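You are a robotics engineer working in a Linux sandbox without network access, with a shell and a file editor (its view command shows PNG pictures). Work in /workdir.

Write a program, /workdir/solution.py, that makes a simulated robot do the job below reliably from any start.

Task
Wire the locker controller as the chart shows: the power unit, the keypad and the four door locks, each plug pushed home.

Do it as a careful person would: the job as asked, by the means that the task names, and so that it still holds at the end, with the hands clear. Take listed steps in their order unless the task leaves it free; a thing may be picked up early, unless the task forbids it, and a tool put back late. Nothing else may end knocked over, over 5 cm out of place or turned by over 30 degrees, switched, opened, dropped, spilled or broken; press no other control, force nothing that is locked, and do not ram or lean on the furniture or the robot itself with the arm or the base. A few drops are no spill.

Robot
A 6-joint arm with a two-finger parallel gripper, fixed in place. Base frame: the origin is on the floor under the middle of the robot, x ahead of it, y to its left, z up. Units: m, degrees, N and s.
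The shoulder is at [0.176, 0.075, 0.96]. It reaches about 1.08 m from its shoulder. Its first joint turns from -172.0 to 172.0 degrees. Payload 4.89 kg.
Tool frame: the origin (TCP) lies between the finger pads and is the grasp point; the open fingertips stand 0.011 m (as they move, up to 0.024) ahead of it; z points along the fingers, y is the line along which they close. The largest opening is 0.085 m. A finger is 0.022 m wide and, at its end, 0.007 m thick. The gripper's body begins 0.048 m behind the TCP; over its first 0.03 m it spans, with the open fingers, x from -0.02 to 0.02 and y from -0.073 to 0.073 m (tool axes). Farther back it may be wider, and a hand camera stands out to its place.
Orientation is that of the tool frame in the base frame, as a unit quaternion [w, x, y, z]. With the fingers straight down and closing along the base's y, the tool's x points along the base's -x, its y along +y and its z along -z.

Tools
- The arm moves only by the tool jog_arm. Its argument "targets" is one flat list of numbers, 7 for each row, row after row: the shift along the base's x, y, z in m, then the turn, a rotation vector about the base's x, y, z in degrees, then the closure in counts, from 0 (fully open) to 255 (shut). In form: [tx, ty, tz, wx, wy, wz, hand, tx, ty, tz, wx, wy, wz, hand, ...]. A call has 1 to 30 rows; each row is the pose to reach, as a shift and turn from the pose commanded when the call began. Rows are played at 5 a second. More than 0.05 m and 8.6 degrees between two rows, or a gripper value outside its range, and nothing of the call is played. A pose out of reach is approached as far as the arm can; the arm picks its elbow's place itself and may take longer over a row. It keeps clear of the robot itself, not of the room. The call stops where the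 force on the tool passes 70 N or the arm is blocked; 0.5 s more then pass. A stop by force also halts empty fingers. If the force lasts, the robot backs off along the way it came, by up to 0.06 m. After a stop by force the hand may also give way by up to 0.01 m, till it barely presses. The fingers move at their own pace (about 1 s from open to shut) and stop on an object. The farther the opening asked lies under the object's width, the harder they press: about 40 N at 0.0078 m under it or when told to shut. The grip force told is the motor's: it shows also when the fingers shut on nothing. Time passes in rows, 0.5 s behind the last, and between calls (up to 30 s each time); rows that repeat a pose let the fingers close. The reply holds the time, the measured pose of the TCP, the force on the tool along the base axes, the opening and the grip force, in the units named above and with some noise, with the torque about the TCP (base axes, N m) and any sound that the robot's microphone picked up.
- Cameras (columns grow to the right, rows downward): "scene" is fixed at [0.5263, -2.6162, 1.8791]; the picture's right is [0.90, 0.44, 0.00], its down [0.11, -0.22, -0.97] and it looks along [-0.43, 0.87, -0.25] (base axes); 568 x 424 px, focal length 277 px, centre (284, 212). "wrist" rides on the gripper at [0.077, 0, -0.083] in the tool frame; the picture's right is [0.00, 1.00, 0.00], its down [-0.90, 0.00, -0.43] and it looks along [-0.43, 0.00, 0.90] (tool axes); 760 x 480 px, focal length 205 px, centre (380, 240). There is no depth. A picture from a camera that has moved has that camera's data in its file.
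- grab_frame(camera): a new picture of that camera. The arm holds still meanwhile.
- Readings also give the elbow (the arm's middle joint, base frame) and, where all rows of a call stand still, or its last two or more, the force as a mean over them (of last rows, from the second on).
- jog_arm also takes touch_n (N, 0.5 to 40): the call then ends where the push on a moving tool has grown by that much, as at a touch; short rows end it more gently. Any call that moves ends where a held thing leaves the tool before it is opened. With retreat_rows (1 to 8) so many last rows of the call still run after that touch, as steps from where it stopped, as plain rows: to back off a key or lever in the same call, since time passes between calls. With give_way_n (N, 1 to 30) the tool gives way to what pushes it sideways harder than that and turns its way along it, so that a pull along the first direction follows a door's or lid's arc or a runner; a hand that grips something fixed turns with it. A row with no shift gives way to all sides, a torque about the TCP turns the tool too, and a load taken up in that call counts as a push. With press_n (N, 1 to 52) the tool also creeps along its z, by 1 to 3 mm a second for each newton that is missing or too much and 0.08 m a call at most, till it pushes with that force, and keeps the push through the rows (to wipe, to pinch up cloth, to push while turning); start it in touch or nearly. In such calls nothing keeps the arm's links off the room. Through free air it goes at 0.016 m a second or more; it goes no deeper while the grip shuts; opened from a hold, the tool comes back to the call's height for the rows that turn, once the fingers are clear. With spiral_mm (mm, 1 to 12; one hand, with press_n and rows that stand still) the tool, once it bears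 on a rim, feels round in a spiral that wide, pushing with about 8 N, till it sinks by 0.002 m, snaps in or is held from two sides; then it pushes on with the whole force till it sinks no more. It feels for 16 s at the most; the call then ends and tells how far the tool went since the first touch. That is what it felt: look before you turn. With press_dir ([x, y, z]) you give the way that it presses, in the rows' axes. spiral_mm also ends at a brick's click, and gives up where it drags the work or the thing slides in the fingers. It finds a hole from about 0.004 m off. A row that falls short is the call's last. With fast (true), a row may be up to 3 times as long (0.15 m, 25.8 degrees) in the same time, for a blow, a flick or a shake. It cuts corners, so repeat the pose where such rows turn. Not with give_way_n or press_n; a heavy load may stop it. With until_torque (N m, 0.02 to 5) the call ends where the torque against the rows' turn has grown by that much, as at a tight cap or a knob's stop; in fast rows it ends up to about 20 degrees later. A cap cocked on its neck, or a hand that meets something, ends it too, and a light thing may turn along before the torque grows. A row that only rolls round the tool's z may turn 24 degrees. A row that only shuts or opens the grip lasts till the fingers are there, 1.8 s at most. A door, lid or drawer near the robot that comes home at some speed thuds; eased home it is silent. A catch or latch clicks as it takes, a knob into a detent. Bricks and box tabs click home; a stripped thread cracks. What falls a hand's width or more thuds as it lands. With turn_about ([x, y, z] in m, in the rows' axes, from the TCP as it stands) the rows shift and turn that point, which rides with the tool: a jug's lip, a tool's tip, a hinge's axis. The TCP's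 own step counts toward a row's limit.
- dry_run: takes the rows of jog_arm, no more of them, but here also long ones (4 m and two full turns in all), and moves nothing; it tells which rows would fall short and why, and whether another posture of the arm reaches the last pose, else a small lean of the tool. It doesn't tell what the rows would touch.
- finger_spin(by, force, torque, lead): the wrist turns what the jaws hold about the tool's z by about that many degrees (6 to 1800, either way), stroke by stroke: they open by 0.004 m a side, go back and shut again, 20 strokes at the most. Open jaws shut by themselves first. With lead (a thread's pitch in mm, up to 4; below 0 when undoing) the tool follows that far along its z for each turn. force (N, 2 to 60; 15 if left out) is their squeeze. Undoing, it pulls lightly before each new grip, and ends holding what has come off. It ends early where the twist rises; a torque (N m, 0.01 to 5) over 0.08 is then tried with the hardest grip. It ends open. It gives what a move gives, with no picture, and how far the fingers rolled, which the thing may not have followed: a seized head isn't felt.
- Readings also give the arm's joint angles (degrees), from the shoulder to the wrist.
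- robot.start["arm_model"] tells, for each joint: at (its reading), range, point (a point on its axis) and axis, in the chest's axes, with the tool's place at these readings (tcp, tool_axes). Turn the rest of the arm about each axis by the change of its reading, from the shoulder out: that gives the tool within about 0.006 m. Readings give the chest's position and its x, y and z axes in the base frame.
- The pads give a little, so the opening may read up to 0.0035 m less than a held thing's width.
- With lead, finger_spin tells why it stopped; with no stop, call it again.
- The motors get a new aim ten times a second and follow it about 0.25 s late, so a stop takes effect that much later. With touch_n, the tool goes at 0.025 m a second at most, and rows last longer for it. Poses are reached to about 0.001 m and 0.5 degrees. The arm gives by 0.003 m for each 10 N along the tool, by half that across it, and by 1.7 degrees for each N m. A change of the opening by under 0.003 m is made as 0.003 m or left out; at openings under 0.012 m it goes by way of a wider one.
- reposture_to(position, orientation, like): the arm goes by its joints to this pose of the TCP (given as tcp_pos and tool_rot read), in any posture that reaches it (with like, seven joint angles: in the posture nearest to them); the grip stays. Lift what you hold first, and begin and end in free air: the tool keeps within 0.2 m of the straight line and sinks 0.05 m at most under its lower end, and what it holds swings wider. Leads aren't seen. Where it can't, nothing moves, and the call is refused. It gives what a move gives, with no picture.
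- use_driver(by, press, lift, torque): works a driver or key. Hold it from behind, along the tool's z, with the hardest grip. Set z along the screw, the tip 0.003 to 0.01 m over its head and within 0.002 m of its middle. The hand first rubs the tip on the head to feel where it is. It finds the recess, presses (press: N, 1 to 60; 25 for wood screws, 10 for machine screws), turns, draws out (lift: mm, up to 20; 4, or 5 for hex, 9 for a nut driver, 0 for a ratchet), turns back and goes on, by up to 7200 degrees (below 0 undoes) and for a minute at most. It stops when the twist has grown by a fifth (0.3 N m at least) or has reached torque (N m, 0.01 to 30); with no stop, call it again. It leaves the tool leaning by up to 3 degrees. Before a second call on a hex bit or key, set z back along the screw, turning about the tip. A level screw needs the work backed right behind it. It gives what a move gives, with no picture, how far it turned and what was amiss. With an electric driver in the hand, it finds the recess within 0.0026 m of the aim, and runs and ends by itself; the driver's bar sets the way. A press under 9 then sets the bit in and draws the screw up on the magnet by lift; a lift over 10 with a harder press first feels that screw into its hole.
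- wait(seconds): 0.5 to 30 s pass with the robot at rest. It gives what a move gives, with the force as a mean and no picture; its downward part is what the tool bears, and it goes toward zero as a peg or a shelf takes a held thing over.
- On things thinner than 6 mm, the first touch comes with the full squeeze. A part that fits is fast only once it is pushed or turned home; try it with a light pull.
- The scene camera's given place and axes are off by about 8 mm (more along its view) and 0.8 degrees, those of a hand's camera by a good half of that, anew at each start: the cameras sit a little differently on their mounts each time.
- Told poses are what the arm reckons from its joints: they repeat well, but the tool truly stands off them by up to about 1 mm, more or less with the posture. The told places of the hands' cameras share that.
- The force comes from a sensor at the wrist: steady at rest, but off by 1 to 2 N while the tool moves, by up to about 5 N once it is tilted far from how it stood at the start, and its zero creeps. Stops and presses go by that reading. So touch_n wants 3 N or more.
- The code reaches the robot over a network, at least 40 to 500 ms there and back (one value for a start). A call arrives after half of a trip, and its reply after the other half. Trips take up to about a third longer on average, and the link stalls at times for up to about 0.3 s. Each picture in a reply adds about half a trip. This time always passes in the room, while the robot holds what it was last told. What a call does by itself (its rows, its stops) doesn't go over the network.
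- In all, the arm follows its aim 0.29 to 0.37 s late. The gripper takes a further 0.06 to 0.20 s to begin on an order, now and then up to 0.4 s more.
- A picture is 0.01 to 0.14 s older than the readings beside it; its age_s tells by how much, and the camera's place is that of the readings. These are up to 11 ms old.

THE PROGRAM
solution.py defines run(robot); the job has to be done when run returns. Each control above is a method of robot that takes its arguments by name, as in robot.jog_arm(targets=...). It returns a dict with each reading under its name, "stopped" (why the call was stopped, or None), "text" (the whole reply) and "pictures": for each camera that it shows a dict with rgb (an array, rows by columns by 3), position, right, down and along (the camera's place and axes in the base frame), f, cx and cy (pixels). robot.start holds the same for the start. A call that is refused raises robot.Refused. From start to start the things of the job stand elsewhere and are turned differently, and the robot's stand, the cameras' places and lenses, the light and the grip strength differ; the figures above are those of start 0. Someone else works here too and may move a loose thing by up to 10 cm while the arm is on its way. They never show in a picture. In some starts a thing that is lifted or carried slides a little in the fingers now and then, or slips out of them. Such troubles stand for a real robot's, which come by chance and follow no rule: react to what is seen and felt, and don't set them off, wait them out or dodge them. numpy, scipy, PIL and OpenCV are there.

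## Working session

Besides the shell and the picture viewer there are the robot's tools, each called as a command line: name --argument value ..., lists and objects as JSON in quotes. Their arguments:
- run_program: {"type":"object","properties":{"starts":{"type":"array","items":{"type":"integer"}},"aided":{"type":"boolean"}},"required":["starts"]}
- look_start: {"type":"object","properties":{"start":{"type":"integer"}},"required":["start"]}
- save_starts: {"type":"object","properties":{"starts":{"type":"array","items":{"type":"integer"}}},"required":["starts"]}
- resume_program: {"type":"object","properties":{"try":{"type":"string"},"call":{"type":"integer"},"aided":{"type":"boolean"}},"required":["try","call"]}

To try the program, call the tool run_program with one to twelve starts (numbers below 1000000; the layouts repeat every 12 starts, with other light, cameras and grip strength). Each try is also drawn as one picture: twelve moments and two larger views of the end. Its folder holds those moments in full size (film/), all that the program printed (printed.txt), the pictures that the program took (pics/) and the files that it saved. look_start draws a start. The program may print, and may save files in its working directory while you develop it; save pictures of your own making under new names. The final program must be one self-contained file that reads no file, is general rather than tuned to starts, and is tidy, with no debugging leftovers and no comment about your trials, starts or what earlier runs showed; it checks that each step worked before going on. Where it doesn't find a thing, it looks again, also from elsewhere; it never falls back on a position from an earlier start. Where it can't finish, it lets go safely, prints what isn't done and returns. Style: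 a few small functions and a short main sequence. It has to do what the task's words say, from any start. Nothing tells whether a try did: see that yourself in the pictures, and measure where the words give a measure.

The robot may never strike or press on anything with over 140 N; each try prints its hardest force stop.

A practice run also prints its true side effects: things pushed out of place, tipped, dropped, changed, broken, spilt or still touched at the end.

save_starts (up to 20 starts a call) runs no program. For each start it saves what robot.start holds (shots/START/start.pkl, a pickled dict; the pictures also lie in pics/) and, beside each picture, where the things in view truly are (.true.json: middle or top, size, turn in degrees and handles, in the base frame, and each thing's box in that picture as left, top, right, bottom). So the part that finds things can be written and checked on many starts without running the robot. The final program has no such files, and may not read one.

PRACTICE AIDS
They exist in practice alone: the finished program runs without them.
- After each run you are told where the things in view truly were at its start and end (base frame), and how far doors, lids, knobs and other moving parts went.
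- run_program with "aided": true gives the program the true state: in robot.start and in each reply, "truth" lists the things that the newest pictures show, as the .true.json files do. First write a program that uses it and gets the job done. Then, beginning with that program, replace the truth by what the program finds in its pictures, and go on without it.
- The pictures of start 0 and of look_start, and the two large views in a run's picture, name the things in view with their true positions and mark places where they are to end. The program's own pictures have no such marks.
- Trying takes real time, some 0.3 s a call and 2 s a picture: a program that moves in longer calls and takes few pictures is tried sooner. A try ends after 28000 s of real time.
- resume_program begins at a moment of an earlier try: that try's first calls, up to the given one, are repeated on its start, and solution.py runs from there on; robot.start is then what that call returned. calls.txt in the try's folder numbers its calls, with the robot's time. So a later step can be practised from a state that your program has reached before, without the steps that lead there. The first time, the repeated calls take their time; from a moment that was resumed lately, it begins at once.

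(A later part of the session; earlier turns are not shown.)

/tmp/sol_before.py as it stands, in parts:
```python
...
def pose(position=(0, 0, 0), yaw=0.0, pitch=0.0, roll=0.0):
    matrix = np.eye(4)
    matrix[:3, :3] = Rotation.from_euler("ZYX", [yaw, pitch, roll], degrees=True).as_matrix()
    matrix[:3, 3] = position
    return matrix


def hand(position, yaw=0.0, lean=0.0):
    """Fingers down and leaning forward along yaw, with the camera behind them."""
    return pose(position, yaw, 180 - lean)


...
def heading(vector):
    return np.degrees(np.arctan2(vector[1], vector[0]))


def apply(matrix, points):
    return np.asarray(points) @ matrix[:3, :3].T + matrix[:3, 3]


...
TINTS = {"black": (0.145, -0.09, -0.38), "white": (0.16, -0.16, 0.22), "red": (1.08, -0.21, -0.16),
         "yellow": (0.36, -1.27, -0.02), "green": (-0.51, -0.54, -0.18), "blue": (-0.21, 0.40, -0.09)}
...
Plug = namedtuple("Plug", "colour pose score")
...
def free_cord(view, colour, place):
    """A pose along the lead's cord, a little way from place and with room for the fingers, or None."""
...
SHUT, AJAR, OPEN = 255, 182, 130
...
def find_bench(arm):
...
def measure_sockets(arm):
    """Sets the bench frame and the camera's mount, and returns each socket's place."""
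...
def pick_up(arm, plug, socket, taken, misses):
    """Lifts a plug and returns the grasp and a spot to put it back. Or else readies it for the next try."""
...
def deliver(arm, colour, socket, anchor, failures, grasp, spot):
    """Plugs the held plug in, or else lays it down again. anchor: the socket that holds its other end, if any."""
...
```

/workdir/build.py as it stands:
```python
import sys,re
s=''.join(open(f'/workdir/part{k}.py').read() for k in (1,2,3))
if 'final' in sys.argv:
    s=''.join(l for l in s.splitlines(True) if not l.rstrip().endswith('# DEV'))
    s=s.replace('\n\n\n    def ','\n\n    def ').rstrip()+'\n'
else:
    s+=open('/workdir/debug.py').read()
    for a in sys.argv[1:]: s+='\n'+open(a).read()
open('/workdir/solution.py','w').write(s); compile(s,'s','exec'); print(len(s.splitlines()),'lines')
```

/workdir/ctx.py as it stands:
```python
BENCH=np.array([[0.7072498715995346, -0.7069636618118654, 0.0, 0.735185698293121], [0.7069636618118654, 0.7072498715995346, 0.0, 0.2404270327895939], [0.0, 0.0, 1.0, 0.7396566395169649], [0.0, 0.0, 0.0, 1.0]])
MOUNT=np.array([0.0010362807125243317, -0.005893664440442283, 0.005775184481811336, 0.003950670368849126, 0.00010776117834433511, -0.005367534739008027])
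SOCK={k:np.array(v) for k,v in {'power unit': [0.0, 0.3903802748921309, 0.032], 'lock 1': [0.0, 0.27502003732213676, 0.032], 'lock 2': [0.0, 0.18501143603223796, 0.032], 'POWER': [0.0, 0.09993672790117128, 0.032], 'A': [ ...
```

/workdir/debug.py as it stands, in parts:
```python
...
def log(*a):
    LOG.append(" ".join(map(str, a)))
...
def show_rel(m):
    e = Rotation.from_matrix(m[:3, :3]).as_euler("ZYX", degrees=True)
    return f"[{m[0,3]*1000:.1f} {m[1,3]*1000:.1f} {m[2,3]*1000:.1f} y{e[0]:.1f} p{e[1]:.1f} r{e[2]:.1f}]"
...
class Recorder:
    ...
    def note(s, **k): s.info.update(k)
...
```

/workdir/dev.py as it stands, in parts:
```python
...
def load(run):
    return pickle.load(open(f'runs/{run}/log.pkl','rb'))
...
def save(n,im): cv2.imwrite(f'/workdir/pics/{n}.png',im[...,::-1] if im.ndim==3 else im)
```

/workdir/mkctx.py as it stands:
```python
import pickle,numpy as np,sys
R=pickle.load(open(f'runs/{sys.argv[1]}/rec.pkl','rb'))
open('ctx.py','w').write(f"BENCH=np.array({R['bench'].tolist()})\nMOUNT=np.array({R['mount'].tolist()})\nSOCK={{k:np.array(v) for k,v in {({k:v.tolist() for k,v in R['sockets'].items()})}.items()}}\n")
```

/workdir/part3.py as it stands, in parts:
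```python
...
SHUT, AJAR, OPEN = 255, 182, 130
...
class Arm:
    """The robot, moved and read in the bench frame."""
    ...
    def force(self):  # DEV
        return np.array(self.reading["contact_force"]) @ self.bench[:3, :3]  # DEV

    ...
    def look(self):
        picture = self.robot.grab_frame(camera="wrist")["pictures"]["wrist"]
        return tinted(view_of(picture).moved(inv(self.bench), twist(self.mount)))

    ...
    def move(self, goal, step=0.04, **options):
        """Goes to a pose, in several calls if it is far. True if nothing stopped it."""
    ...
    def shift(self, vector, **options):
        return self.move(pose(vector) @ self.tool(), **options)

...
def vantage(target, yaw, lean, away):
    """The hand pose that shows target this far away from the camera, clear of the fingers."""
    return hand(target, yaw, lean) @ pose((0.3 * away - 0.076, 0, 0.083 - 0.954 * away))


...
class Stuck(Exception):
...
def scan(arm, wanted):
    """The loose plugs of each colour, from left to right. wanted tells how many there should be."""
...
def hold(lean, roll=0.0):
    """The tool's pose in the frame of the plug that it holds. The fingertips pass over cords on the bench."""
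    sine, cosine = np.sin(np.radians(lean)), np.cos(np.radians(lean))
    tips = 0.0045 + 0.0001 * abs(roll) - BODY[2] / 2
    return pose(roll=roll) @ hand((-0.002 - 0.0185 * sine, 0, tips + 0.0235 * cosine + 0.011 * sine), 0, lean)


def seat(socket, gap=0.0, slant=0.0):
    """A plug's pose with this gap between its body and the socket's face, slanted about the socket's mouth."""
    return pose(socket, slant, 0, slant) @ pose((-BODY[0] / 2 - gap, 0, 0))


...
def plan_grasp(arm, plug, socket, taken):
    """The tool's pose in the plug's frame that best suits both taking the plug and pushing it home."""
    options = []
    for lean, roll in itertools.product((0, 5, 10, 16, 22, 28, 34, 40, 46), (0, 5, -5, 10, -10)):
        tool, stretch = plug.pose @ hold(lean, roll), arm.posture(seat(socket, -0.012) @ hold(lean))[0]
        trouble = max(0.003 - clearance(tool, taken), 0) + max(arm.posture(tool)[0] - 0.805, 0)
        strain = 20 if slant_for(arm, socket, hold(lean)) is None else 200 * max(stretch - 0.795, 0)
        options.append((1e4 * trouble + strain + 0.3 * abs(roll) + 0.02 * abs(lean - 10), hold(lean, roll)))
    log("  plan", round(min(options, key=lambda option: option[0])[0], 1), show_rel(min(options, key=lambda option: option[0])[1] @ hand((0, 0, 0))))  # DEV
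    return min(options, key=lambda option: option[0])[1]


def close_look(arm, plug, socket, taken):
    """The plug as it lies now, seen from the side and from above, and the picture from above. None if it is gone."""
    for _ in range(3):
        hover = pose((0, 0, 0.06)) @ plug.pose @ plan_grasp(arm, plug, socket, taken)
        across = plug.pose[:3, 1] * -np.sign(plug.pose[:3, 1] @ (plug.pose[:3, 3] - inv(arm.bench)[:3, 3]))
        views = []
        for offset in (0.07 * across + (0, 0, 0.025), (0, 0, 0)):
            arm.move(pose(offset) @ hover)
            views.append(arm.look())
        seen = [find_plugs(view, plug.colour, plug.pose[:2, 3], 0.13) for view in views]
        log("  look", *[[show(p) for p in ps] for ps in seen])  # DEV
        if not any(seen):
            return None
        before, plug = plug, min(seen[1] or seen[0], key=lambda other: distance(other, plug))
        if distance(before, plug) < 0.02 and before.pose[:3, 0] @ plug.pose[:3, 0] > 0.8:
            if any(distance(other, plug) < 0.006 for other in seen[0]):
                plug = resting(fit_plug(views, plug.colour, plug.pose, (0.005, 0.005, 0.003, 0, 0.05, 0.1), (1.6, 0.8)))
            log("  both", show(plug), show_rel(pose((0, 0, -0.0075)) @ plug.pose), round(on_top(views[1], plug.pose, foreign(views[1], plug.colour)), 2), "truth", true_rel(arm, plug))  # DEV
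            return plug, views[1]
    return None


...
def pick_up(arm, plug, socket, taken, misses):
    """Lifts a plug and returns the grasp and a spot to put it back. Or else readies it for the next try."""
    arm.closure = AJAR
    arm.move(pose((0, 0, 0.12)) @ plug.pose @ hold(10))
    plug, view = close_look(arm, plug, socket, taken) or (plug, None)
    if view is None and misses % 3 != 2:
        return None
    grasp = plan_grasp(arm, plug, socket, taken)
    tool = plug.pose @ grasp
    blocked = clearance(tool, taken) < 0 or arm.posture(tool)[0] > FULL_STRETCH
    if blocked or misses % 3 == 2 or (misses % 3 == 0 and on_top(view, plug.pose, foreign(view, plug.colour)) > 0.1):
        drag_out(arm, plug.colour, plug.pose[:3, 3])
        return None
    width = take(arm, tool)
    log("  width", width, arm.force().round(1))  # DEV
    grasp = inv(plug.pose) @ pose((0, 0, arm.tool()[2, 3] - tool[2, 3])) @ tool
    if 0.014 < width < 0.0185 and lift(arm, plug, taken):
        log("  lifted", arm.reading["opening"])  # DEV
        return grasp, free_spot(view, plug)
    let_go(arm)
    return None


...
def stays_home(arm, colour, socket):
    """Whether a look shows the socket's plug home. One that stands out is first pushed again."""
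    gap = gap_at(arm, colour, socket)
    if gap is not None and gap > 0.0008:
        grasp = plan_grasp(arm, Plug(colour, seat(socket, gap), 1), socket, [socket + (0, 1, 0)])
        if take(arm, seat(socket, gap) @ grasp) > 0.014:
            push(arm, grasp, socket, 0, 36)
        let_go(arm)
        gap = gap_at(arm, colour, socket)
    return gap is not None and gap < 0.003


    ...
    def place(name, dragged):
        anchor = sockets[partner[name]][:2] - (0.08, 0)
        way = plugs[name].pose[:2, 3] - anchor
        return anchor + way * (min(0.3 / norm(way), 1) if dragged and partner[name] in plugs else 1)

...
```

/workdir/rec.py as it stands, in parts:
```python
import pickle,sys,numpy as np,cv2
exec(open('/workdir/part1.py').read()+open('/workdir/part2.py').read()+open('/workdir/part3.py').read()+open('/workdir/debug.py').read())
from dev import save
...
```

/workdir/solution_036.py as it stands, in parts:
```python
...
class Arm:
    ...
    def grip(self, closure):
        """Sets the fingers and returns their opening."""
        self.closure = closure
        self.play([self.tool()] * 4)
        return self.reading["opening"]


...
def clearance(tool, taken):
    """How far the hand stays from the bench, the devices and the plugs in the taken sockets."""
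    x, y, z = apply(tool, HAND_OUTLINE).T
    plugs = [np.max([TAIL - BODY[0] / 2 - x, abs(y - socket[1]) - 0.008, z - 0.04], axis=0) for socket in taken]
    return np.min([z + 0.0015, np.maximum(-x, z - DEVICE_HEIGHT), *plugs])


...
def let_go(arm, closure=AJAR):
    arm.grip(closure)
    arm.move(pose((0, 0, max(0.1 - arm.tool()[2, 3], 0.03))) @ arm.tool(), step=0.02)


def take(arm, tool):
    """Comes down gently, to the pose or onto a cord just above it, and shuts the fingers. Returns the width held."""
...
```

```bash
cd /workdir && python3 - <<'EOF'
s=open('part3.py').read()
def rep(a,b):
    global s
    assert s.count(a)==1,(s.count(a),a)
    s=s.replace(a,b)
rep('''"""The tool's pose in the plug's frame that best suits both taking the plug and pushing it home."""''','''"""The hand's lean and roll that best suit both taking the plug and pushing it home."""''')
rep('''0.02 * abs(lean - 10), hold(lean, roll)))''','''0.02 * abs(lean - 10), lean, roll))''')
import re
s=re.sub(r'    log\("  plan".*\n','    log("  plan", np.round(min(options), 1))  # DEV\n',s)
rep('''    return min(options, key=lambda option: option[0])[1]''','''    return min(options)[1:]''')
rep('''plug.pose @ plan_grasp(arm, plug, socket, taken)''','''plug.pose @ hold(*plan_grasp(arm, plug, socket, taken))''')
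rep('''    grasp = plan_grasp(arm, plug, socket, taken)
    tool = plug.pose @ grasp
''','''    lean, roll = plan_grasp(arm, plug, socket, taken)
    tool = plug.pose @ hold(lean, roll)
''')
rep('''    grasp = inv(plug.pose) @ pose((0, 0, arm.tool()[2, 3] - tool[2, 3])) @ tool
''','''    grasp = pose((0, 0, arm.tool()[2, 3] - tool[2, 3])) @ hold(lean)  # The pads roll the plug square with themselves.
''')
rep('''grasp = plan_grasp(arm, Plug(colour, seat(socket, gap), 1), socket, [socket + (0, 1, 0)])''','''grasp = hold(*plan_grasp(arm, Plug(colour, seat(socket, gap), 1), socket, []))''')
open('part3.py','w').write(s)
EOF
sed -n '/^def clearance/,/^def hold/p' part3.py
python3 mkctx.py 037_start207
cat > x7.py <<'EOF'
def roll_over(arm, colour, place, travel):
    arm.move(vantage((np.clip(place[0], -0.14, -0.08), place[1], 0), 0, 0, 0.24))
    cord = free_cord(arm.look(), colour, place)
    log("  roll", colour, cord is not None and show_rel(cord), "call", arm.robot.n)
    if cord is None:
        return
    yaw = heading(cord[:, 0]) % 180 - 90
    tool = hand(cord[:3, 3] * (1, 1, 0) + (0, 0, 0.0252), yaw)
    arm.closure = SHUT
    arm.move(pose((0, 0, 0.02)) @ tool)
    arm.move(tool, step=0.001, touch_n=5)
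    log("  down", show_rel(inv(tool) @ arm.tool()), arm.force().round(1))
    arm.move(arm.tool() @ pose((0, 0, 0.0015)))
    log("  pressed", show_rel(inv(tool) @ arm.tool()), arm.force().round(1))
    arm.move(arm.tool() @ pose((travel, 0, 0.0015)), step=0.001)
    log("  rolled", show_rel(inv(tool) @ arm.tool()), arm.force().round(1))
    arm.shift((0, 0, 0.05))

def run(robot):
    robot = Recorder(robot)
    arm = Arm(robot); arm.bench, arm.mount = BENCH, MOUNT
    try:
        robot.note(bench=arm.bench, mount=arm.mount, sockets=SOCK)
        loose = scan(arm, dict.fromkeys(TINTS, 2))
        for colour, k, travel, name in (("green", 0, 0.008, "A"), ("red", 1, 0.010, "D"), ("blue", 0, 0.012, "C")):
            plug = loose[colour][k]
            log("#", colour, travel)
            for _ in range(2):
                roll_over(arm, colour, plug.pose[:3, 3], travel)
                arm.closure = AJAR
                arm.move(pose((0, 0, 0.06)) @ plug.pose @ hold(10))
                arm.look()
    finally:
        robot.save()
EOF
python3 build.py ctx.py x7.py; sed -n 40,50p runs/037_start207/calls.txt
```

```text
def clearance(tool, taken):
    """How far the hand stays from the bench, the devices and the plugs in the taken sockets."""
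    x, y, z = apply(tool, HAND_OUTLINE).T
    plugs = [np.max([TAIL - BODY[0] / 2 - x, abs(y - socket[1]) - 0.008, z - 0.04], axis=0) for socket in taken]
    return np.min([z + 0.0015, np.maximum(-x, z - DEVICE_HEIGHT), *plugs])


def hold(lean, roll=0.0):
1080 lines
40 62.6 s jog_arm
41 62.7 s grab_frame
42 67.1 s jog_arm
43 67.2 s grab_frame
44 72.5 s jog_arm
45 72.6 s grab_frame
46 78.2 s jog_arm
47 80.7 s jog_arm
48 80.8 s grab_frame
49 82.6 s jog_arm
50 82.7 s grab_frame
```

resume_program --try "037_start207" --call 45 --aided true

```text
start 207: the program ran to its end; ended at 221 s after 66 calls; force stops 0; side effects: none; picture: runs/038_start207/film.png
truly, at the start (base frame, m): black lead middle [0.607, 0.348, 0.743]; black plug middle [0.498, 0.497, 0.747], turned 36.0 degrees; black plug middle [0.715, 0.196, 0.747], turned -144.0 degrees; white lead middle [0.858, 0.116, 0.743]; white plug middle [0.728, 0.248, 0.747], turned 44.0 degrees; red lead middle [0.536, 0.273, 0.743]; red plug middle [0.426, 0.425, 0.747], turned 35.0 degrees; red plug middle [0.643, 0.119, 0.747], turned -145.0 degrees; yellow lead middle [0.465, 0.325, 0.743]; yellow plug middle [0.373, 0.488, 0.747], turned 31.0 degrees; yellow plug middle [0.566, 0.167, 0.747], turned -149.0 degrees; green plug middle [0.799, 0.12, 0.747], turned 35.0 degrees; blue lead middle [0.883, -0.107, 0.743]; wiring chart middle [0.887, 0.504, 0.873], turned -34.0 degrees
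truly, at the end (base frame, m): black lead middle [0.607, 0.348, 0.743]; black plug middle [0.715, 0.196, 0.747], turned -144.0 degrees; white lead middle [0.858, 0.116, 0.743]; white plug middle [0.728, 0.248, 0.747], turned 44.0 degrees; red plug middle [0.638, 0.121, 0.747], turned -137.0 degrees; yellow lead middle [0.464, 0.324, 0.743]; green lead middle [0.904, -0.039, 0.743]; green plug middle [0.799, 0.115, 0.747], turned 26.0 degrees; blue lead middle [0.875, -0.116, 0.743]; blue plug middle [0.787, 0.047, 0.747], turned 18.0 degrees
failures 0
```

```bash
cd /workdir && cut -c1-150 runs/038_start207/log.txt | grep -v stopped; cat > mshots.py <<'EOF'
import pickle,sys,cv2,numpy as np
R=pickle.load(open(f'runs/{sys.argv[1]}/rec.pkl','rb'))
T=[]
for s in R['shots']:
    if s['where'] in sys.argv[2].split(','):
        im=cv2.imdecode(s['pic']['rgb'],1)[...,::-1]
        im=np.ascontiguousarray(cv2.resize(cv2.rotate(im,cv2.ROTATE_180)[190:370,260:500],None,fx=1.6,fy=1.6,interpolation=cv2.INTER_CUBIC))
        cv2.putText(im,str(s['call']),(4,22),0,0.7,(0,0,255),2); T.append(im)
n=int(sys.argv[3]) if len(sys.argv)>3 else 4
while len(T)%n: T.append(T[0]*0)
cv2.imwrite('pics/m.png',np.vstack([np.hstack(T[i:i+n]) for i in range(0,len(T),n)]))
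EOF
python3 mshots.py 038_start207 run 3
```

```text
# green 0.008
  roll green [-98.1 -152.6 3.0 y-82.0 p0.0 r0.0] call 8
  down [-0.1 0.4 -1.8 y0.4 p-0.3 r0.2] [1.7 0.7 3.7]
  pressed [-0.0 0.1 -1.9 y0.4 p-0.3 r0.2] [2.1 0.9 5.5]
  rolled [5.9 -0.2 -1.3 y0.3 p-0.7 r0.2] [6.2 2.2 9.1]
  roll green [-106.0 -152.2 3.0 y-85.4 p0.0 r0.0] call 18
  down [-0.3 -0.1 -2.0 y-0.3 p-0.0 r-0.4] [-0.4  0.1  1. ]
  pressed [-0.3 -0.2 -1.8 y-0.3 p0.0 r-0.3] [-0.9  0.8  4.1]
  rolled [6.2 -0.5 -1.7 y-0.5 p-0.3 r-0.4] [3.5 1.  6. ]
# red 0.01
  roll red [-183.8 98.5 3.0 y61.3 p0.0 r0.0] call 28
  down [-0.3 -0.1 -2.1 y0.2 p0.1 r-0.1] [-0.1 -0.4  1.5]
  pressed [-0.4 -0.1 -1.8 y0.2 p-0.0 r-0.2] [-0.8  0.1  5. ]
  rolled [7.6 -0.4 -1.6 y0.2 p-0.4 r-0.1] [ 4.  -3.2  6.9]
  roll red [-189.4 101.9 3.0 y61.8 p0.0 r0.0] call 38
  down [-0.5 0.0 -2.1 y0.1 p0.2 r-0.0] [-0.6  0.3  1.5]
  pressed [-0.4 0.1 -1.9 y0.1 p0.2 r-0.0] [-1.1  0.7  4.5]
  rolled [7.4 0.1 -1.7 y0.1 p-0.2 r0.0] [ 4.1 -2.   6.3]
# blue 0.012
  roll blue [-155.7 -188.9 3.0 y-82.8 p0.0 r0.0] call 48
  down [-0.1 -0.4 -2.1 y0.1 p-0.3 r-0.3] [1.2 0.4 3.7]
  pressed [-0.2 -0.4 -2.0 y0.1 p-0.2 r-0.3] [-1.7  1.4  6.4]
  rolled [9.3 -0.2 -1.5 y0.1 p-0.7 r-0.1] [6.6 0.6 9.7]
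  roll blue [-165.0 -186.6 3.0 y90.0 p0.0 r0.0] call 58
  down [-0.2 -0.2 -1.8 y-0.2 p0.4 r0.2] [-0.5  0.2  4.2]
  pressed [-0.3 -0.4 -1.5 y-0.2 p0.4 r0.2] [-1.6  1.4  8.7]
  rolled [9.7 -0.2 -1.2 y-0.3 p-0.1 r-0.1] [6.4 0.4 8.6]
```

View /workdir/pics/m.png

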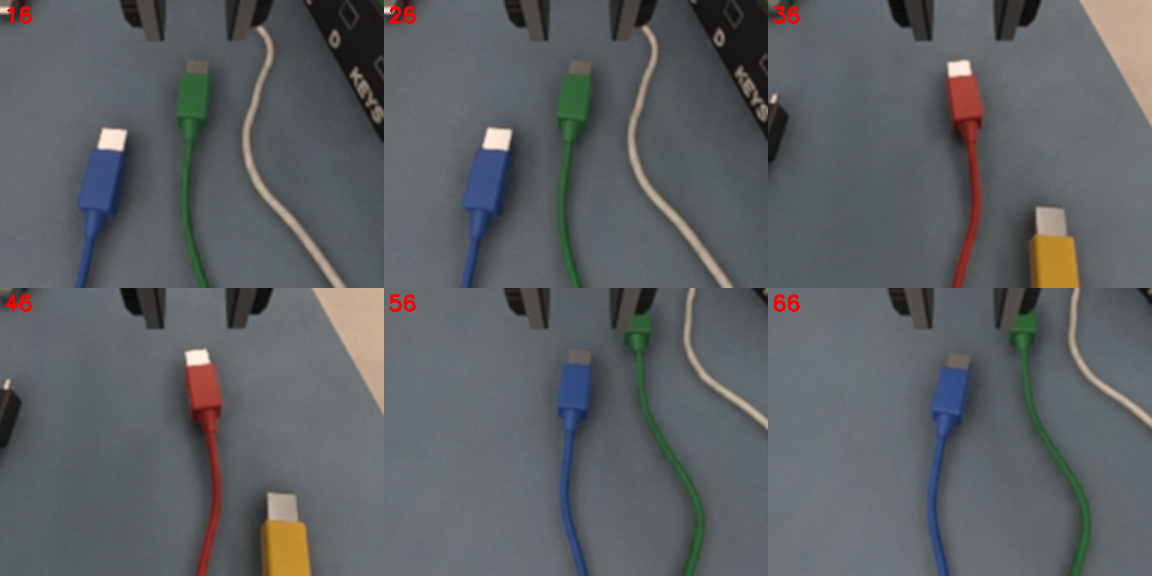

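```bash
cd /workdir && cat > x7.py <<'EOF'
def roll_over(arm, colour, place, angle, height):
    arm.move(vantage((np.clip(place[0], -0.14, -0.08), place[1], 0), 0, 0, 0.24))
    cord = free_cord(arm.look(), colour, place)
    log("  roll", colour, cord is not None and show_rel(cord), "call", arm.robot.n)
    if cord is None:
        return
    pinch = hand((0, 0, 0.0222))
    if 0.0005 < take(arm, cord @ pinch) < 0.007:
        side = np.sign(cord[1, 0])
        raised = pose((min(cord[0, 3], -0.14), cord[1, 3], height), 90 * side)
        arm.move(raised @ pinch, touch_n=10)
        arm.move(raised @ pose(roll=-side * angle) @ pinch, touch_n=12)
        log("  rolled", show_rel(arm.tool()), arm.force().round(1), arm.reading["opening"])
        arm.look()
        arm.grip(AJAR)
        arm.move(raised @ pinch)
    let_go(arm)

def run(robot):
    robot = Recorder(robot)
    arm = Arm(robot); arm.bench, arm.mount = BENCH, MOUNT
    try:
        robot.note(bench=arm.bench, mount=arm.mount, sockets=SOCK)
        for colour, k, angle, height in (("blue", 0, 55, 0.04), ("yellow", 1, 65, 0.06), ("red", 1, 75, 0.08)):
            log("#", colour, angle)
            for n in range(4):
                plug = scan(arm, {colour: 2})[colour][k]
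                arm.closure = AJAR
                arm.move(pose((0, 0, 0.06)) @ plug.pose @ hold(10))
                arm.look()
                if n < 3: roll_over(arm, colour, plug.pose[:3, 3], angle, height)
    finally:
        robot.save()
EOF
python3 - <<'EOF'
import numpy as np
from solution_036 import *
for side in (1,-1):
    t=pose((-0.15,0,0.05),90*side)@pose(roll=-side*60)@hand((0,0,0.0222)); print(t[:3,2].round(2), t[:3,3].round(3), clearance(t,[]))
EOF
python3 build.py ctx.py x7.py
```

```text
[ 0.87 -0.   -0.5 ] [-0.169  0.     0.061] 0.033962504626203455
[ 0.87  0.   -0.5 ] [-0.169 -0.     0.061] 0.033962504626203455
1079 lines
```

resume_program --try "037_start207" --call 45 --aided true

```text
start 207: the program ran to its end; ended at 533 s after 223 calls; force stops 0; side effects: none; picture: runs/039_start207/film.png
truly, at the start (base frame, m): black lead middle [0.607, 0.348, 0.743]; black plug middle [0.498, 0.497, 0.747], turned 36.0 degrees; black plug middle [0.715, 0.196, 0.747], turned -144.0 degrees; white lead middle [0.858, 0.116, 0.743]; white plug middle [0.728, 0.248, 0.747], turned 44.0 degrees; red lead middle [0.536, 0.273, 0.743]; red plug middle [0.426, 0.425, 0.747], turned 35.0 degrees; red plug middle [0.643, 0.119, 0.747], turned -145.0 degrees; yellow lead middle [0.465, 0.325, 0.743]; yellow plug middle [0.373, 0.488, 0.747], turned 31.0 degrees; yellow plug middle [0.566, 0.167, 0.747], turned -149.0 degrees; green plug middle [0.799, 0.12, 0.747], turned 35.0 degrees; blue lead middle [0.883, -0.107, 0.743]; wiring chart middle [0.887, 0.504, 0.873], turned -34.0 degrees
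truly, at the end (base frame, m): black lead middle [0.607, 0.348, 0.743]; black plug middle [0.715, 0.196, 0.747], turned -144.0 degrees; white lead middle [0.858, 0.116, 0.743]; white plug middle [0.728, 0.248, 0.747], turned 44.0 degrees; red lead middle [0.526, 0.25, 0.747]; red plug middle [0.64, 0.103, 0.749], turned -130.0 degrees; yellow lead middle [0.464, 0.318, 0.743]; yellow plug middle [0.562, 0.159, 0.747], turned -156.0 degrees; green lead middle [0.908, -0.033, 0.743]; green plug middle [0.799, 0.12, 0.747], turned 35.0 degrees; blue lead middle [0.88, -0.111, 0.743]
failures 0
```

```bash
cd /workdir && cut -c1-150 runs/039_start207/log.txt | grep -v take; python3 mshots.py 039_start207 run 4
```

```text
# blue 55
  roll blue [-155.4 -189.5 3.0 y-84.9 p0.0 r0.0] call 10
  rolled [-173.7 -190.1 53.1 y90.0 p0.1 r124.9] [ 0.5  0.6 -0.3] 0.0032
  roll blue [-157.0 -191.2 3.0 y-89.7 p0.0 r0.0] call 33
  rolled [-175.2 -191.2 52.1 y89.6 p0.0 r124.9] [ 0.6  0.6 -0.3] 0.0027
  roll blue [-159.0 -191.6 3.0 y90.0 p0.0 r0.0] call 55
  rolled [-178.1 -192.3 52.8 y-89.9 p-0.3 r-125.1] [0.8 0.8 0. ] 0.0032
# yellow 65
  roll yellow [-205.9 178.9 3.0 y70.6 p0.0 r0.0] call 84
  rolled [-226.6 178.1 69.0 y-90.1 p-0.3 r-115.1] [ 0.7  1.  -0.1] 0.0032
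  roll yellow [-198.0 253.3 3.0 y-55.6 p0.0 r0.0] call 106
  rolled [-218.3 253.2 69.3 y90.1 p0.1 r115.3] [ 0.5  0.8 -0.6] 0.0025
  roll yellow [-209.3 282.9 3.0 y-72.2 p0.0 r0.0] call 127
  rolled [-228.9 283.1 69.5 y90.3 p-0.0 r117.2] [ 0.5  0.6 -0.5] 0.0025
# red 75
  roll red [-183.6 99.0 3.0 y62.4 p0.0 r0.0] call 158
  rolled [-204.7 98.9 86.2 y-90.1 p-0.3 r-105.1] [ 0.8  1.3 -0.4] 0.0027
  roll red [-190.2 90.1 3.0 y76.0 p0.0 r0.0] call 181
  rolled [-211.7 89.8 85.9 y-90.0 p-0.3 r-105.3] [ 1.1  1.3 -0.6] 0.0032
  roll red [-201.7 92.3 3.0 y68.7 p0.0 r0.0] call 202
  rolled [-223.2 92.3 86.6 y-89.7 p0.0 r-105.1] [ 0.8  0.9 -0.4] 0.0027
```

View /workdir/pics/m.png

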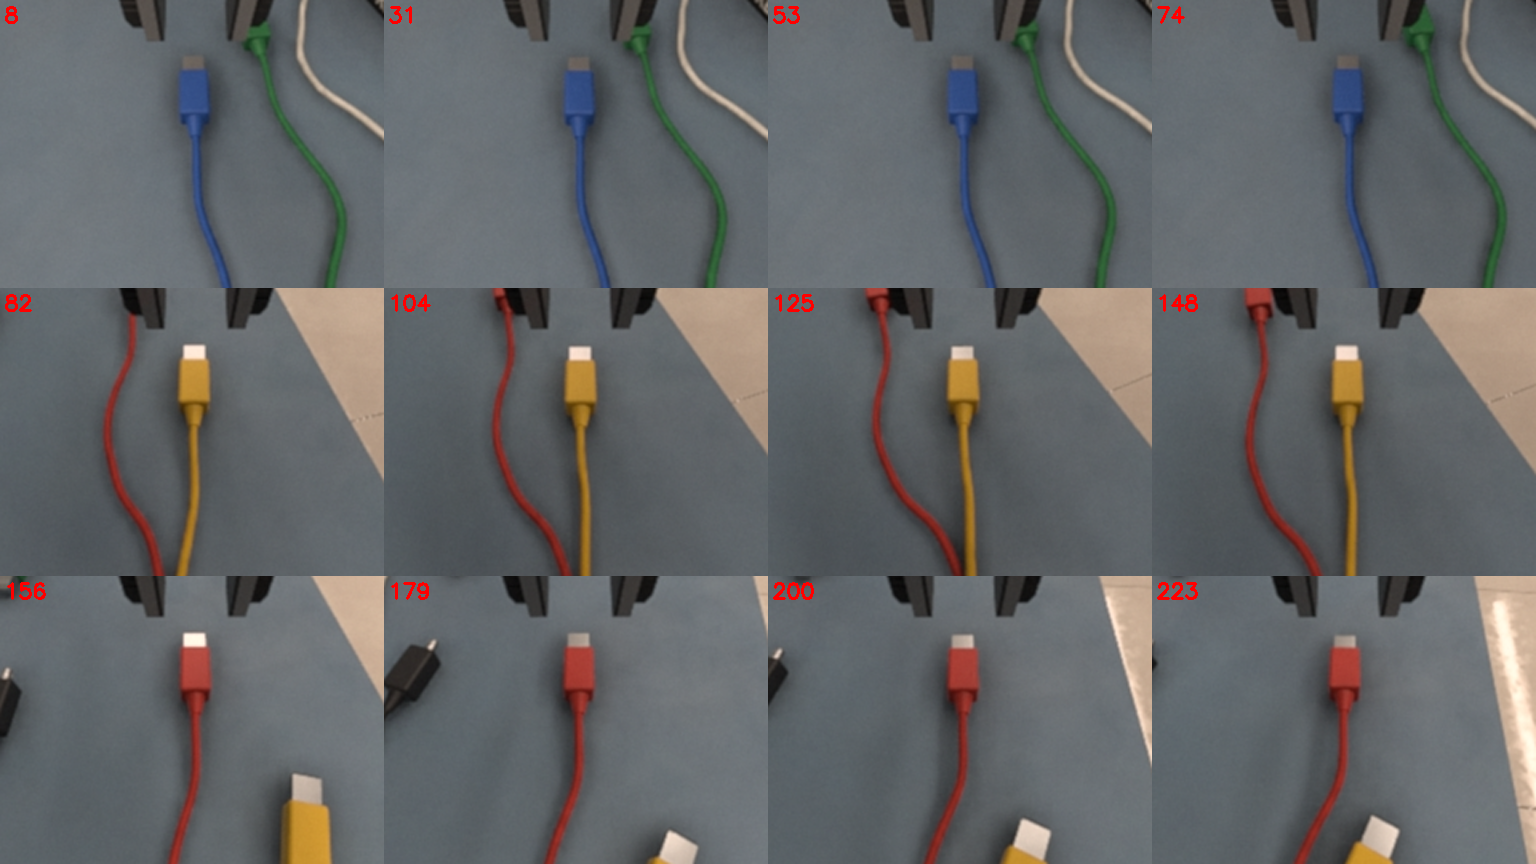

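```bash
cd /workdir && python3 - <<'EOF'
import glob, json, numpy as np, cv2
d='runs/036_start73107'
J = sorted(glob.glob(d + '/pics/*_wrist.json'), key=lambda p: int(p.split('/')[-1].split('_')[0]))
N = [int(p.split('/')[-1].split('_')[0]) for p in J]
C = [json.load(open(j)) for j in J]
pos=np.array([c['position'] for c in C])
calls = [l.split() for l in open(d + '/calls.txt')]
grabs = [None] + [i+1 for i, c in enumerate(calls) if c[3] == 'grab_frame']
y=(pos[:,:2]-(0.806,0.24))@np.array([-0.707,0.707]); x=(pos[:,:2]-(0.806,0.24))@np.array([0.707,0.707])
K=[k for k in range(17,len(J)) if pos[k,2]>1.02 and abs(y[k]+0.32)<0.03]
T=[]
for n in (63,127,332,472,1202,1494):
    k=max(k for k in K if N[k]<n)
    im=cv2.resize(cv2.rotate(cv2.imread(J[k][:-4]+'png'),cv2.ROTATE_180)[190:410,80:520],None,fx=1.4,fy=1.4,interpolation=cv2.INTER_CUBIC)
    cv2.putText(im,f'{N[k]} call {grabs[k]}',(4,22),0,0.7,(0,0,255),2); T.append(im)
cv2.imwrite('pics/m.png',np.vstack([np.hstack(T[:3]),np.hstack(T[3:])]))
EOF
```

```text
(no output)
```

View /workdir/pics/m.png

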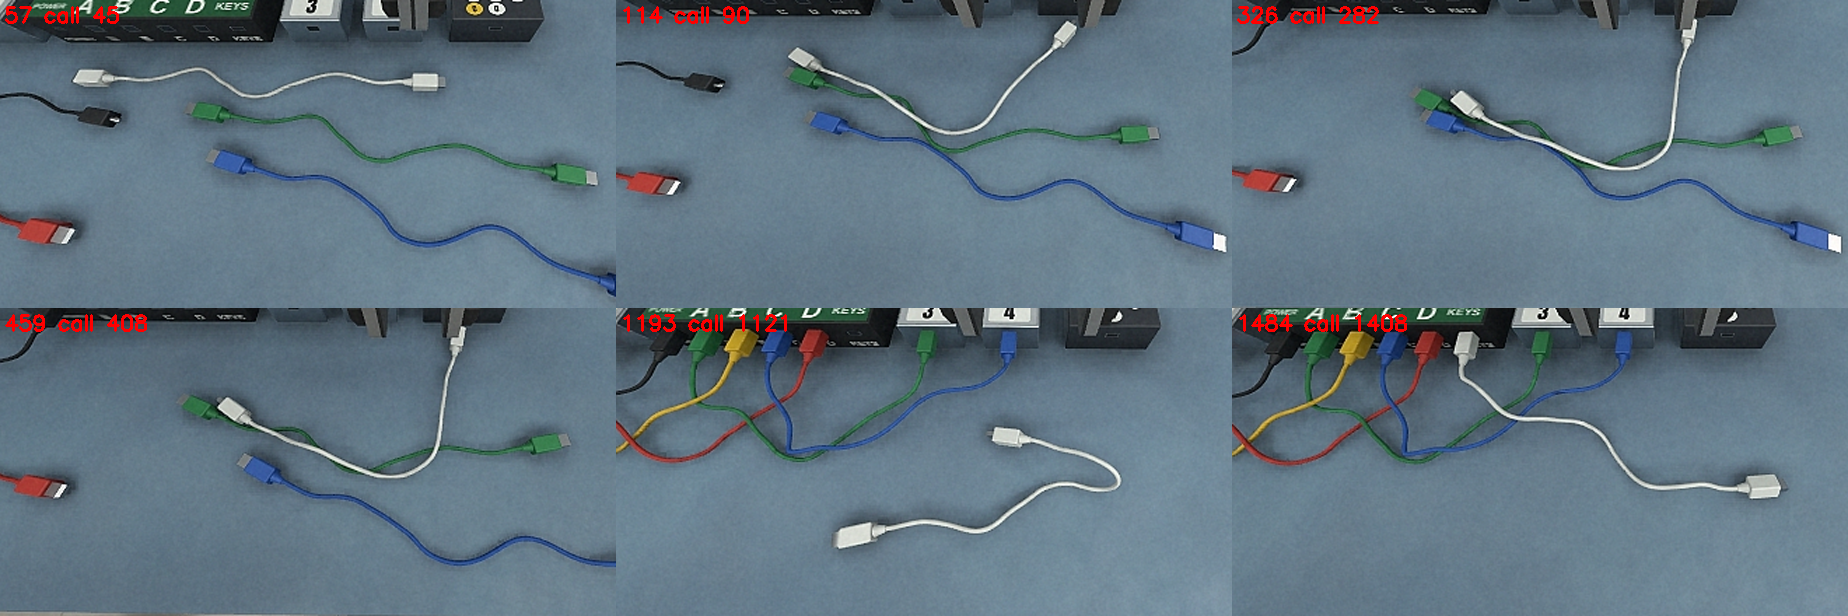

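```bash
cd /workdir && cat > x7.py <<'EOF'
ROLL = 50
def straighten2(arm, other, socket, grasp, roll):
    side = np.sign(socket[1] - other[1])
    way = pose((-0.04, other[1], 0.04), 110 * side)
    if arm.move(way @ pose((0.28, 0, 0)) @ grasp, touch_n=10):
        arm.move(way @ pose((0.40, 0, 0), roll=-side * roll) @ grasp, step=0.004, touch_n=8)
    log("  rolled", show_rel(arm.tool() @ inv(grasp)), round(clearance(arm.tool(), []), 4), arm.force().round(1))
    arm.shift((0, 0, 0.012 - clearance(arm.tool(), [])), touch_n=8)
    log("  low", show_rel(arm.tool() @ inv(grasp)), round(clearance(arm.tool(), []), 4), arm.force().round(1))
    arm.grip(AJAR)
    arm.shift((-0.02, 0, 0.01))
    let_go(arm)

def overview(arm):
    arm.move(vantage((-0.04, -0.3, 0), 0, 0, 0.26))
    arm.look()

def run(robot):
    robot = Recorder(robot)
    arm = Arm(robot)
    try:
        arm.bench = find_bench(arm); SOCK = measure_sockets(arm)
        robot.note(bench=arm.bench, mount=arm.mount, sockets=SOCK)
        overview(arm)
        plug = scan(arm, {"white": 2})["white"][-1]
        held = pick_up(arm, plug, SOCK["KEYS"], [], 1)
        straighten2(arm, SOCK["KEYS"], SOCK["keypad"], held[0], ROLL)
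        overview(arm)
        for name, k in (("KEYS", 0), ("keypad", -1)):
            plug = scan(arm, {"white": 2 + k})["white"][k]
            held = pick_up(arm, plug, SOCK[name], [], 1)
            if held: deliver(arm, "white", SOCK[name], None, 0, *held)
            overview(arm)
    finally:
        robot.save()
EOF
python3 build.py x7.py
cat > wshots.py <<'EOF'
import pickle,sys,cv2,numpy as np
T=[]
for run in sys.argv[1:]:
  R=pickle.load(open(f'runs/{run}/rec.pkl','rb'))
  for s in R['shots']:
    if s['where']=='overview':
        im=cv2.imdecode(s['pic']['rgb'],1)[...,::-1]
        im=np.ascontiguousarray(cv2.resize(cv2.rotate(im,cv2.ROTATE_180)[215:435,110:630],None,fx=1.15,fy=1.15,interpolation=cv2.INTER_CUBIC))
        cv2.putText(im,run[:3]+' '+str(s['call']),(4,245),0,0.7,(0,0,255),2); T.append(im)
n=3 if len(T)>4 or len(T)==3 else 2
while len(T)%n: T.append(T[0]*0)
cv2.imwrite('pics/m.png',np.vstack([np.hstack(T[i:i+n]) for i in range(0,len(T),n)]))
EOF
```

```text
1077 lines
```

resume_program --try "036_start73107" --call 90 --aided true

```text
start 73107: the program ran to its end; ended at 565 s after 196 calls; force stops 0; side effects: none; picture: runs/040_start73107/film.png
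truly, at the start (base frame, m): black lead middle [0.607, 0.348, 0.743]; black plug middle [0.498, 0.497, 0.747], turned 36.0 degrees; red lead middle [0.536, 0.273, 0.743]; red plug middle [0.426, 0.425, 0.747], turned 35.0 degrees; red plug middle [0.643, 0.119, 0.747], turned -145.0 degrees; yellow lead middle [0.465, 0.325, 0.743]; yellow plug middle [0.373, 0.488, 0.747], turned 31.0 degrees; yellow plug middle [0.566, 0.167, 0.747], turned -149.0 degrees; blue lead middle [0.883, -0.107, 0.743]; blue plug middle [0.79, 0.056, 0.747], turned 29.0 degrees; blue plug middle [0.973, -0.271, 0.747], turned -151.0 degrees
truly, at the end (base frame, m): black lead middle [0.607, 0.348, 0.743]; black plug middle [0.715, 0.196, 0.747], turned -144.0 degrees; white lead middle [0.843, -0.072, 0.755]; white plug middle [0.828, 0.095, 0.747], turned -173.0 degrees; white plug middle [0.934, -0.127, 0.752], turned 135.0 degrees; red lead middle [0.536, 0.273, 0.743]; red plug middle [0.643, 0.119, 0.747], turned -145.0 degrees; green lead middle [0.888, -0.037, 0.743]; green plug middle [0.797, 0.122, 0.747], turned 27.0 degrees; green plug middle [1.008, -0.175, 0.747], turned -134.0 degrees; blue lead middle [0.882, -0.108, 0.743]; blue plug middle [0.79, 0.056, 0.747], turned 29.0 degrees; blue plug middle [0.973, -0.271, 0.747], turned -151.0 degrees
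failures 0
```

```bash
cd /workdir && python3 mkctx.py 040_start73107; cut -c1-130 runs/040_start73107/log.txt | grep -v "take\|plan\|look\|sockets\|support" | sed 's/ p0.0 r0.0//'; python3 wshots.py 040_start73107
```

```text
  both white(-32,-373,-37d s0.81) [-32.0 -372.7 0.0 y-37.3] 0.0 truth [0.7 0.6 1.0 y9 t90]
  width 0.0148 [0.2 0.1 1.5]
  lifted 0.0148
  rolled [-177.3 -475.2 39.8 y-110.1 p0.3 r50.0] 0.0245 [0.6 0.5 2.4]
  low [-177.4 -475.2 27.5 y-110.2 p0.3 r49.9] 0.0123 [0.7 0.1 2.7]
  both white(-72,-122,76d s0.86) [-72.5 -121.6 0.0 y76.1] 0.0 truth [0.3 -1.2 1.0 y18 t90]
  width 0.0152 [-1.5 -0.5  0.7]
  lifted 0.0152
  standoff 0 0.0152 truth [-0.5 0.3 0.7 y-16 t90] [  0.66  -46.124]
  push [-7.9 -0.5 0.1 y-0.2 p0.3 r-0.0] [-1.6 -0.9  1.7]  22
  push [-7.9 -1.8 0.1 y0.1 p0.2 r-0.3] [-2.8 -1.4  1.8]  22
  push [-8.0 0.6 -0.7 y0.1 p0.4 r0.2] [-2.5  3.4  2. ]  22
  push [-8.0 0.0 -0.1 y0.2 p0.6 r-0.2] [-2.8  0.8  1.1]  22
  push [-7.9 -0.5 -0.2 y-0.1 p0.4 r-0.1] [-1.5 -0.1  1.6]  22
  push [-7.9 -0.6 0.1 y0.0 p0.9 r-0.0] [-2.3  0.4  1.6]  22
  push [-7.9 0.5 -0.0 y-0.3 p0.2 r0.2] [-1.8  0.2  1.1]  22
  put down at [-78.0 -141.6 7.5 y76.1]
  both white(-168,-388,-53d s0.75) [-167.8 -387.7 0.0 y-52.7] 0.0 truth [0.1 0.1 1.0 y-9 t90]
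  width 0.0152 [0.4 0.1 2.1]
  lifted 0.0148
  standoff 0 0.0152 truth [0.7 -0.4 1.4 y8 t90] [  0.785 -65.134]
  push [-8.6 -0.9 0.3 y0.7 p-0.0 r0.0] [-2.3  0.5  4.3]  22
  push [-8.8 -0.3 0.1 y0.0 p0.4 r0.1] [-1.   0.1  4.6]  22
  push [-8.5 0.3 -0.1 y0.1 p0.2 r0.2] [-1.2  0.9  4.3]  22
  push [-8.6 -0.2 -0.2 y0.1 p0.3 r0.4] [-1.3  0.4  4.7]  22
  push [-8.5 -0.2 0.7 y-0.2 p0.5 r0.1] [-1.1 -1.7  4.8]  22
  push [-8.5 -0.2 -0.3 y0.3 p0.2 r0.0] [-1.7  0.4  4.3]  22
  push [-8.6 1.4 -0.3 y0.4 p-0.0 r0.6] [-0.7  1.7  3.9]  22
  put down at [-174.0 -334.0 7.5 y-52.7]
```

View /workdir/pics/m.png

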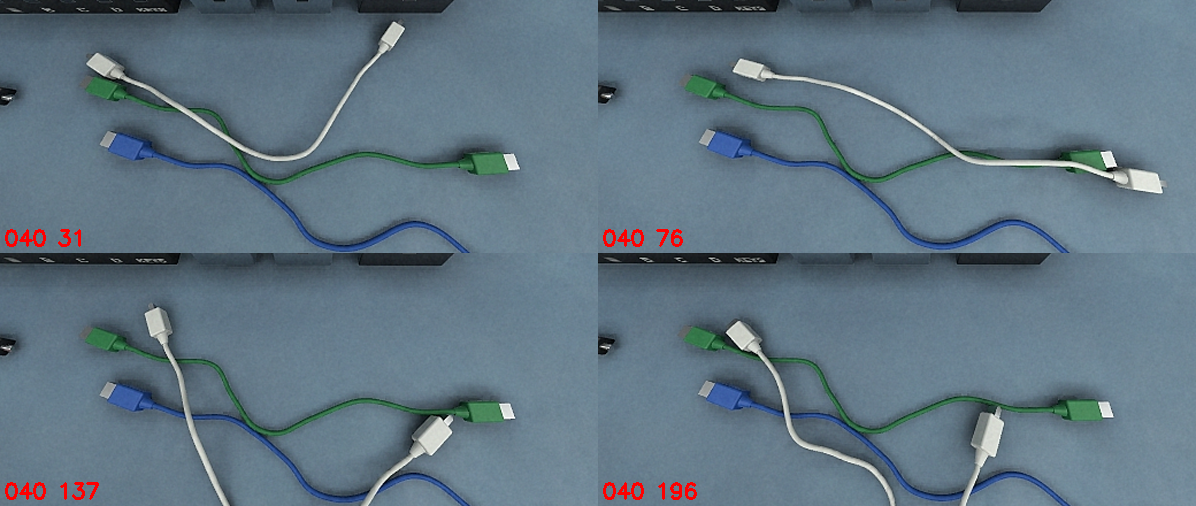

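```bash
cd /workdir && cat > x7.py <<'EOF'
def roll_over(arm, colour, place, angle, height):
    arm.move(vantage((np.clip(place[0], -0.14, -0.08), place[1], 0), 0, 0, 0.24))
    cord = free_cord(arm.look(), colour, place)
    log("  roll", colour, cord is not None and show_rel(cord), "call", arm.robot.n)
    if cord is None:
        return
    pinch = hand((0, 0, 0.0222))
    if 0.0005 < take(arm, cord @ pinch) < 0.007:
        side = np.sign(cord[1, 0])
        raised = pose((min(cord[0, 3], -0.14), cord[1, 3], height), 90 * side)
        arm.move(raised @ pinch, touch_n=10)
        arm.move(raised @ pose(roll=-side * angle) @ pinch, touch_n=12)
        log("  rolled", show_rel(arm.tool()), arm.force().round(1), arm.reading["opening"])
        arm.grip(AJAR)
        arm.move(raised @ pinch)
    log("  opening", arm.reading["opening"])
    let_go(arm)

def overview(arm):
    arm.move(vantage((-0.06, -0.3, 0), 0, 0, 0.28))
    arm.look()

def run(robot):
    robot = Recorder(robot)
    arm = Arm(robot); arm.bench, arm.mount = BENCH, MOUNT
    try:
        robot.note(bench=arm.bench, mount=arm.mount, sockets=SOCK)
        overview(arm)
        plug = scan(arm, {"white": 2})["white"][-1]
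        roll_over(arm, "white", apply(plug.pose, (-0.04, 0, 0)), 85, 0.1)
        overview(arm)
        for name, k in (("KEYS", 0), ("keypad", -1)):
            plug = scan(arm, {"white": 2 + k})["white"][k]
            held = pick_up(arm, plug, SOCK[name], [], 1)
            if held: deliver(arm, "white", SOCK[name], None, 0, *held)
            overview(arm)
    finally:
        robot.save()
EOF
python3 build.py ctx.py x7.py
```

```text
1084 lines
```

resume_program --try "036_start73107" --call 90 --aided true

```text
start 73107: the program ran to its end; ended at 409 s after 111 calls; force stops 0; side effects: none; picture: runs/041_start73107/film.png
truly, at the start (base frame, m): black lead middle [0.607, 0.348, 0.743]; black plug middle [0.498, 0.497, 0.747], turned 36.0 degrees; red lead middle [0.536, 0.273, 0.743]; red plug middle [0.426, 0.425, 0.747], turned 35.0 degrees; red plug middle [0.643, 0.119, 0.747], turned -145.0 degrees; yellow lead middle [0.465, 0.325, 0.743]; yellow plug middle [0.373, 0.488, 0.747], turned 31.0 degrees; yellow plug middle [0.566, 0.167, 0.747], turned -149.0 degrees; blue lead middle [0.883, -0.107, 0.743]; blue plug middle [0.79, 0.056, 0.747], turned 29.0 degrees; blue plug middle [0.973, -0.271, 0.747], turned -151.0 degrees
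truly, at the end (base frame, m): black lead middle [0.607, 0.348, 0.743]; black plug middle [0.715, 0.196, 0.747], turned -144.0 degrees; white lead middle [0.859, -0.027, 0.759]; white plug middle [0.813, 0.135, 0.747], turned -165.0 degrees; white plug middle [0.974, -0.08, 0.752], turned 149.0 degrees; red lead middle [0.536, 0.273, 0.743]; red plug middle [0.643, 0.119, 0.747], turned -145.0 degrees; green lead middle [0.885, -0.039, 0.743]; green plug middle [0.795, 0.123, 0.747], turned 24.0 degrees; green plug middle [1.006, -0.179, 0.747], turned -131.0 degrees; blue lead middle [0.882, -0.108, 0.743]; blue plug middle [0.79, 0.056, 0.747], turned 29.0 degrees; blue plug middle [0.973, -0.271, 0.747], turned -151.0 degrees
failures 0
```

```bash
cd /workdir && cut -c1-130 runs/041_start73107/log.txt | grep -v "take\|plan\|look\|sockets\|support\|push.*  22" | sed 's/ p0.0 r0.0//'; python3 wshots.py 041_start73107
```

```text
  roll white [-114.1 -301.1 3.0 y-30.2] call 27
  rolled [-162.1 -300.9 101.5 y90.2 p-0.0 r95.3] [-1.3  0.3  6.1] 0.0019
  opening 0.0241
  both white(-69,-77,52d s0.83) [-68.7 -76.7 0.0 y51.7] 0.0 truth [0.4 -1.1 1.0 y-5 t90]
   stopped: stopped in row 14: the force on the tool changed by as much as was asked; the commanded pose now lie [-0.9  0.2  1.9] 
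  width 0.0 [-0.9  0.2  1.9]
  both white(-144,-393,-67d s0.42) [-144.4 -392.8 0.0 y-67.0] 0.0 truth [0.8 0.4 3.0 y1 t90]
  width 0.0148 [ 0.6 -0.3  1.3]
  lifted 0.0148
  standoff 0 0.0148 truth [-0.2 0.5 4.5 y-79 t86] [  0.785 -65.08 ]
  put down at [-120.0 -322.0 7.5 y-67.0]
```

View /workdir/pics/m.png

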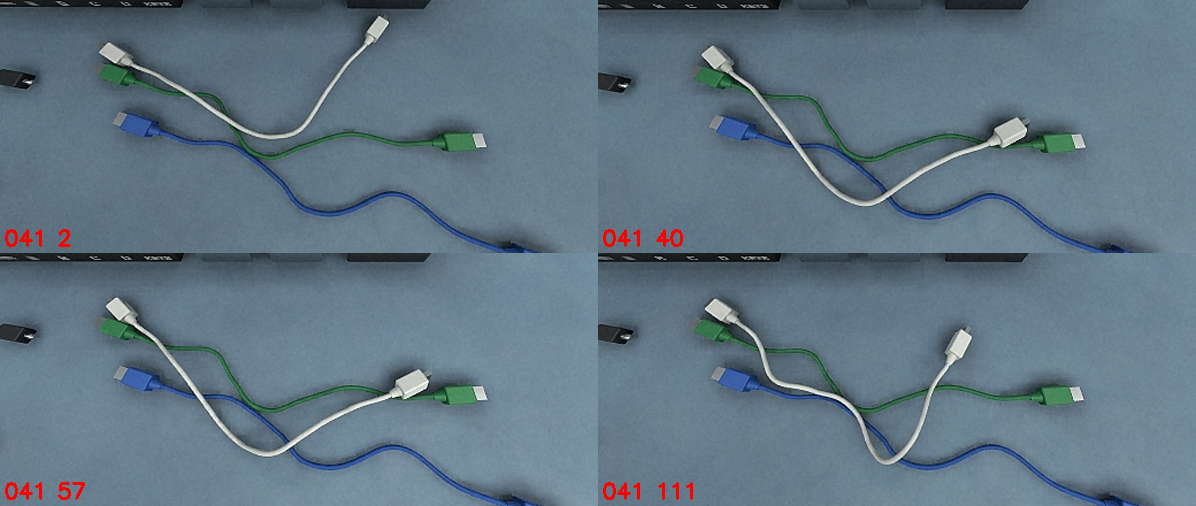

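```bash
cd /workdir && cat > x7.py <<'EOF'
def turn_lead(arm, other, socket, grasp):
    side = np.sign(socket[1] - other[1])
    y = np.clip(other[1], -0.25, 0.25)
    arm.move(pose((-0.08, y, 0.37)) @ grasp, touch_n=10)
    arm.look()
    arm.move(pose((-0.12, y + 0.26 * side, 0.1)) @ grasp, touch_n=10)
    way = pose((-0.13, y, 0.02), 90 * side)
    arm.move(way @ pose((0.39, 0, 0)) @ grasp, touch_n=8)
    let_go(arm, OPEN)

def overview(arm):
    arm.move(vantage((-0.06, -0.3, 0), 0, 0, 0.28))
    arm.look()

def run(robot):
    robot = Recorder(robot)
    arm = Arm(robot); arm.bench, arm.mount = BENCH, MOUNT
    try:
        robot.note(bench=arm.bench, mount=arm.mount, sockets=SOCK)
        plug = scan(arm, {"white": 2})["white"][-1]
        held = pick_up(arm, plug, SOCK["keypad"], [], 1)
        turn_lead(arm, SOCK["KEYS"], SOCK["keypad"], held[0])
        overview(arm)
        for name, k in (("KEYS", 0), ("keypad", -1)):
            plug = scan(arm, {"white": 2 + k})["white"][k]
            held = pick_up(arm, plug, SOCK[name], [], 1)
            if held: deliver(arm, "white", SOCK[name], None, 0, *held)
            overview(arm)
    finally:
        robot.save()
EOF
python3 build.py ctx.py x7.py
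```

```text
1076 lines
```

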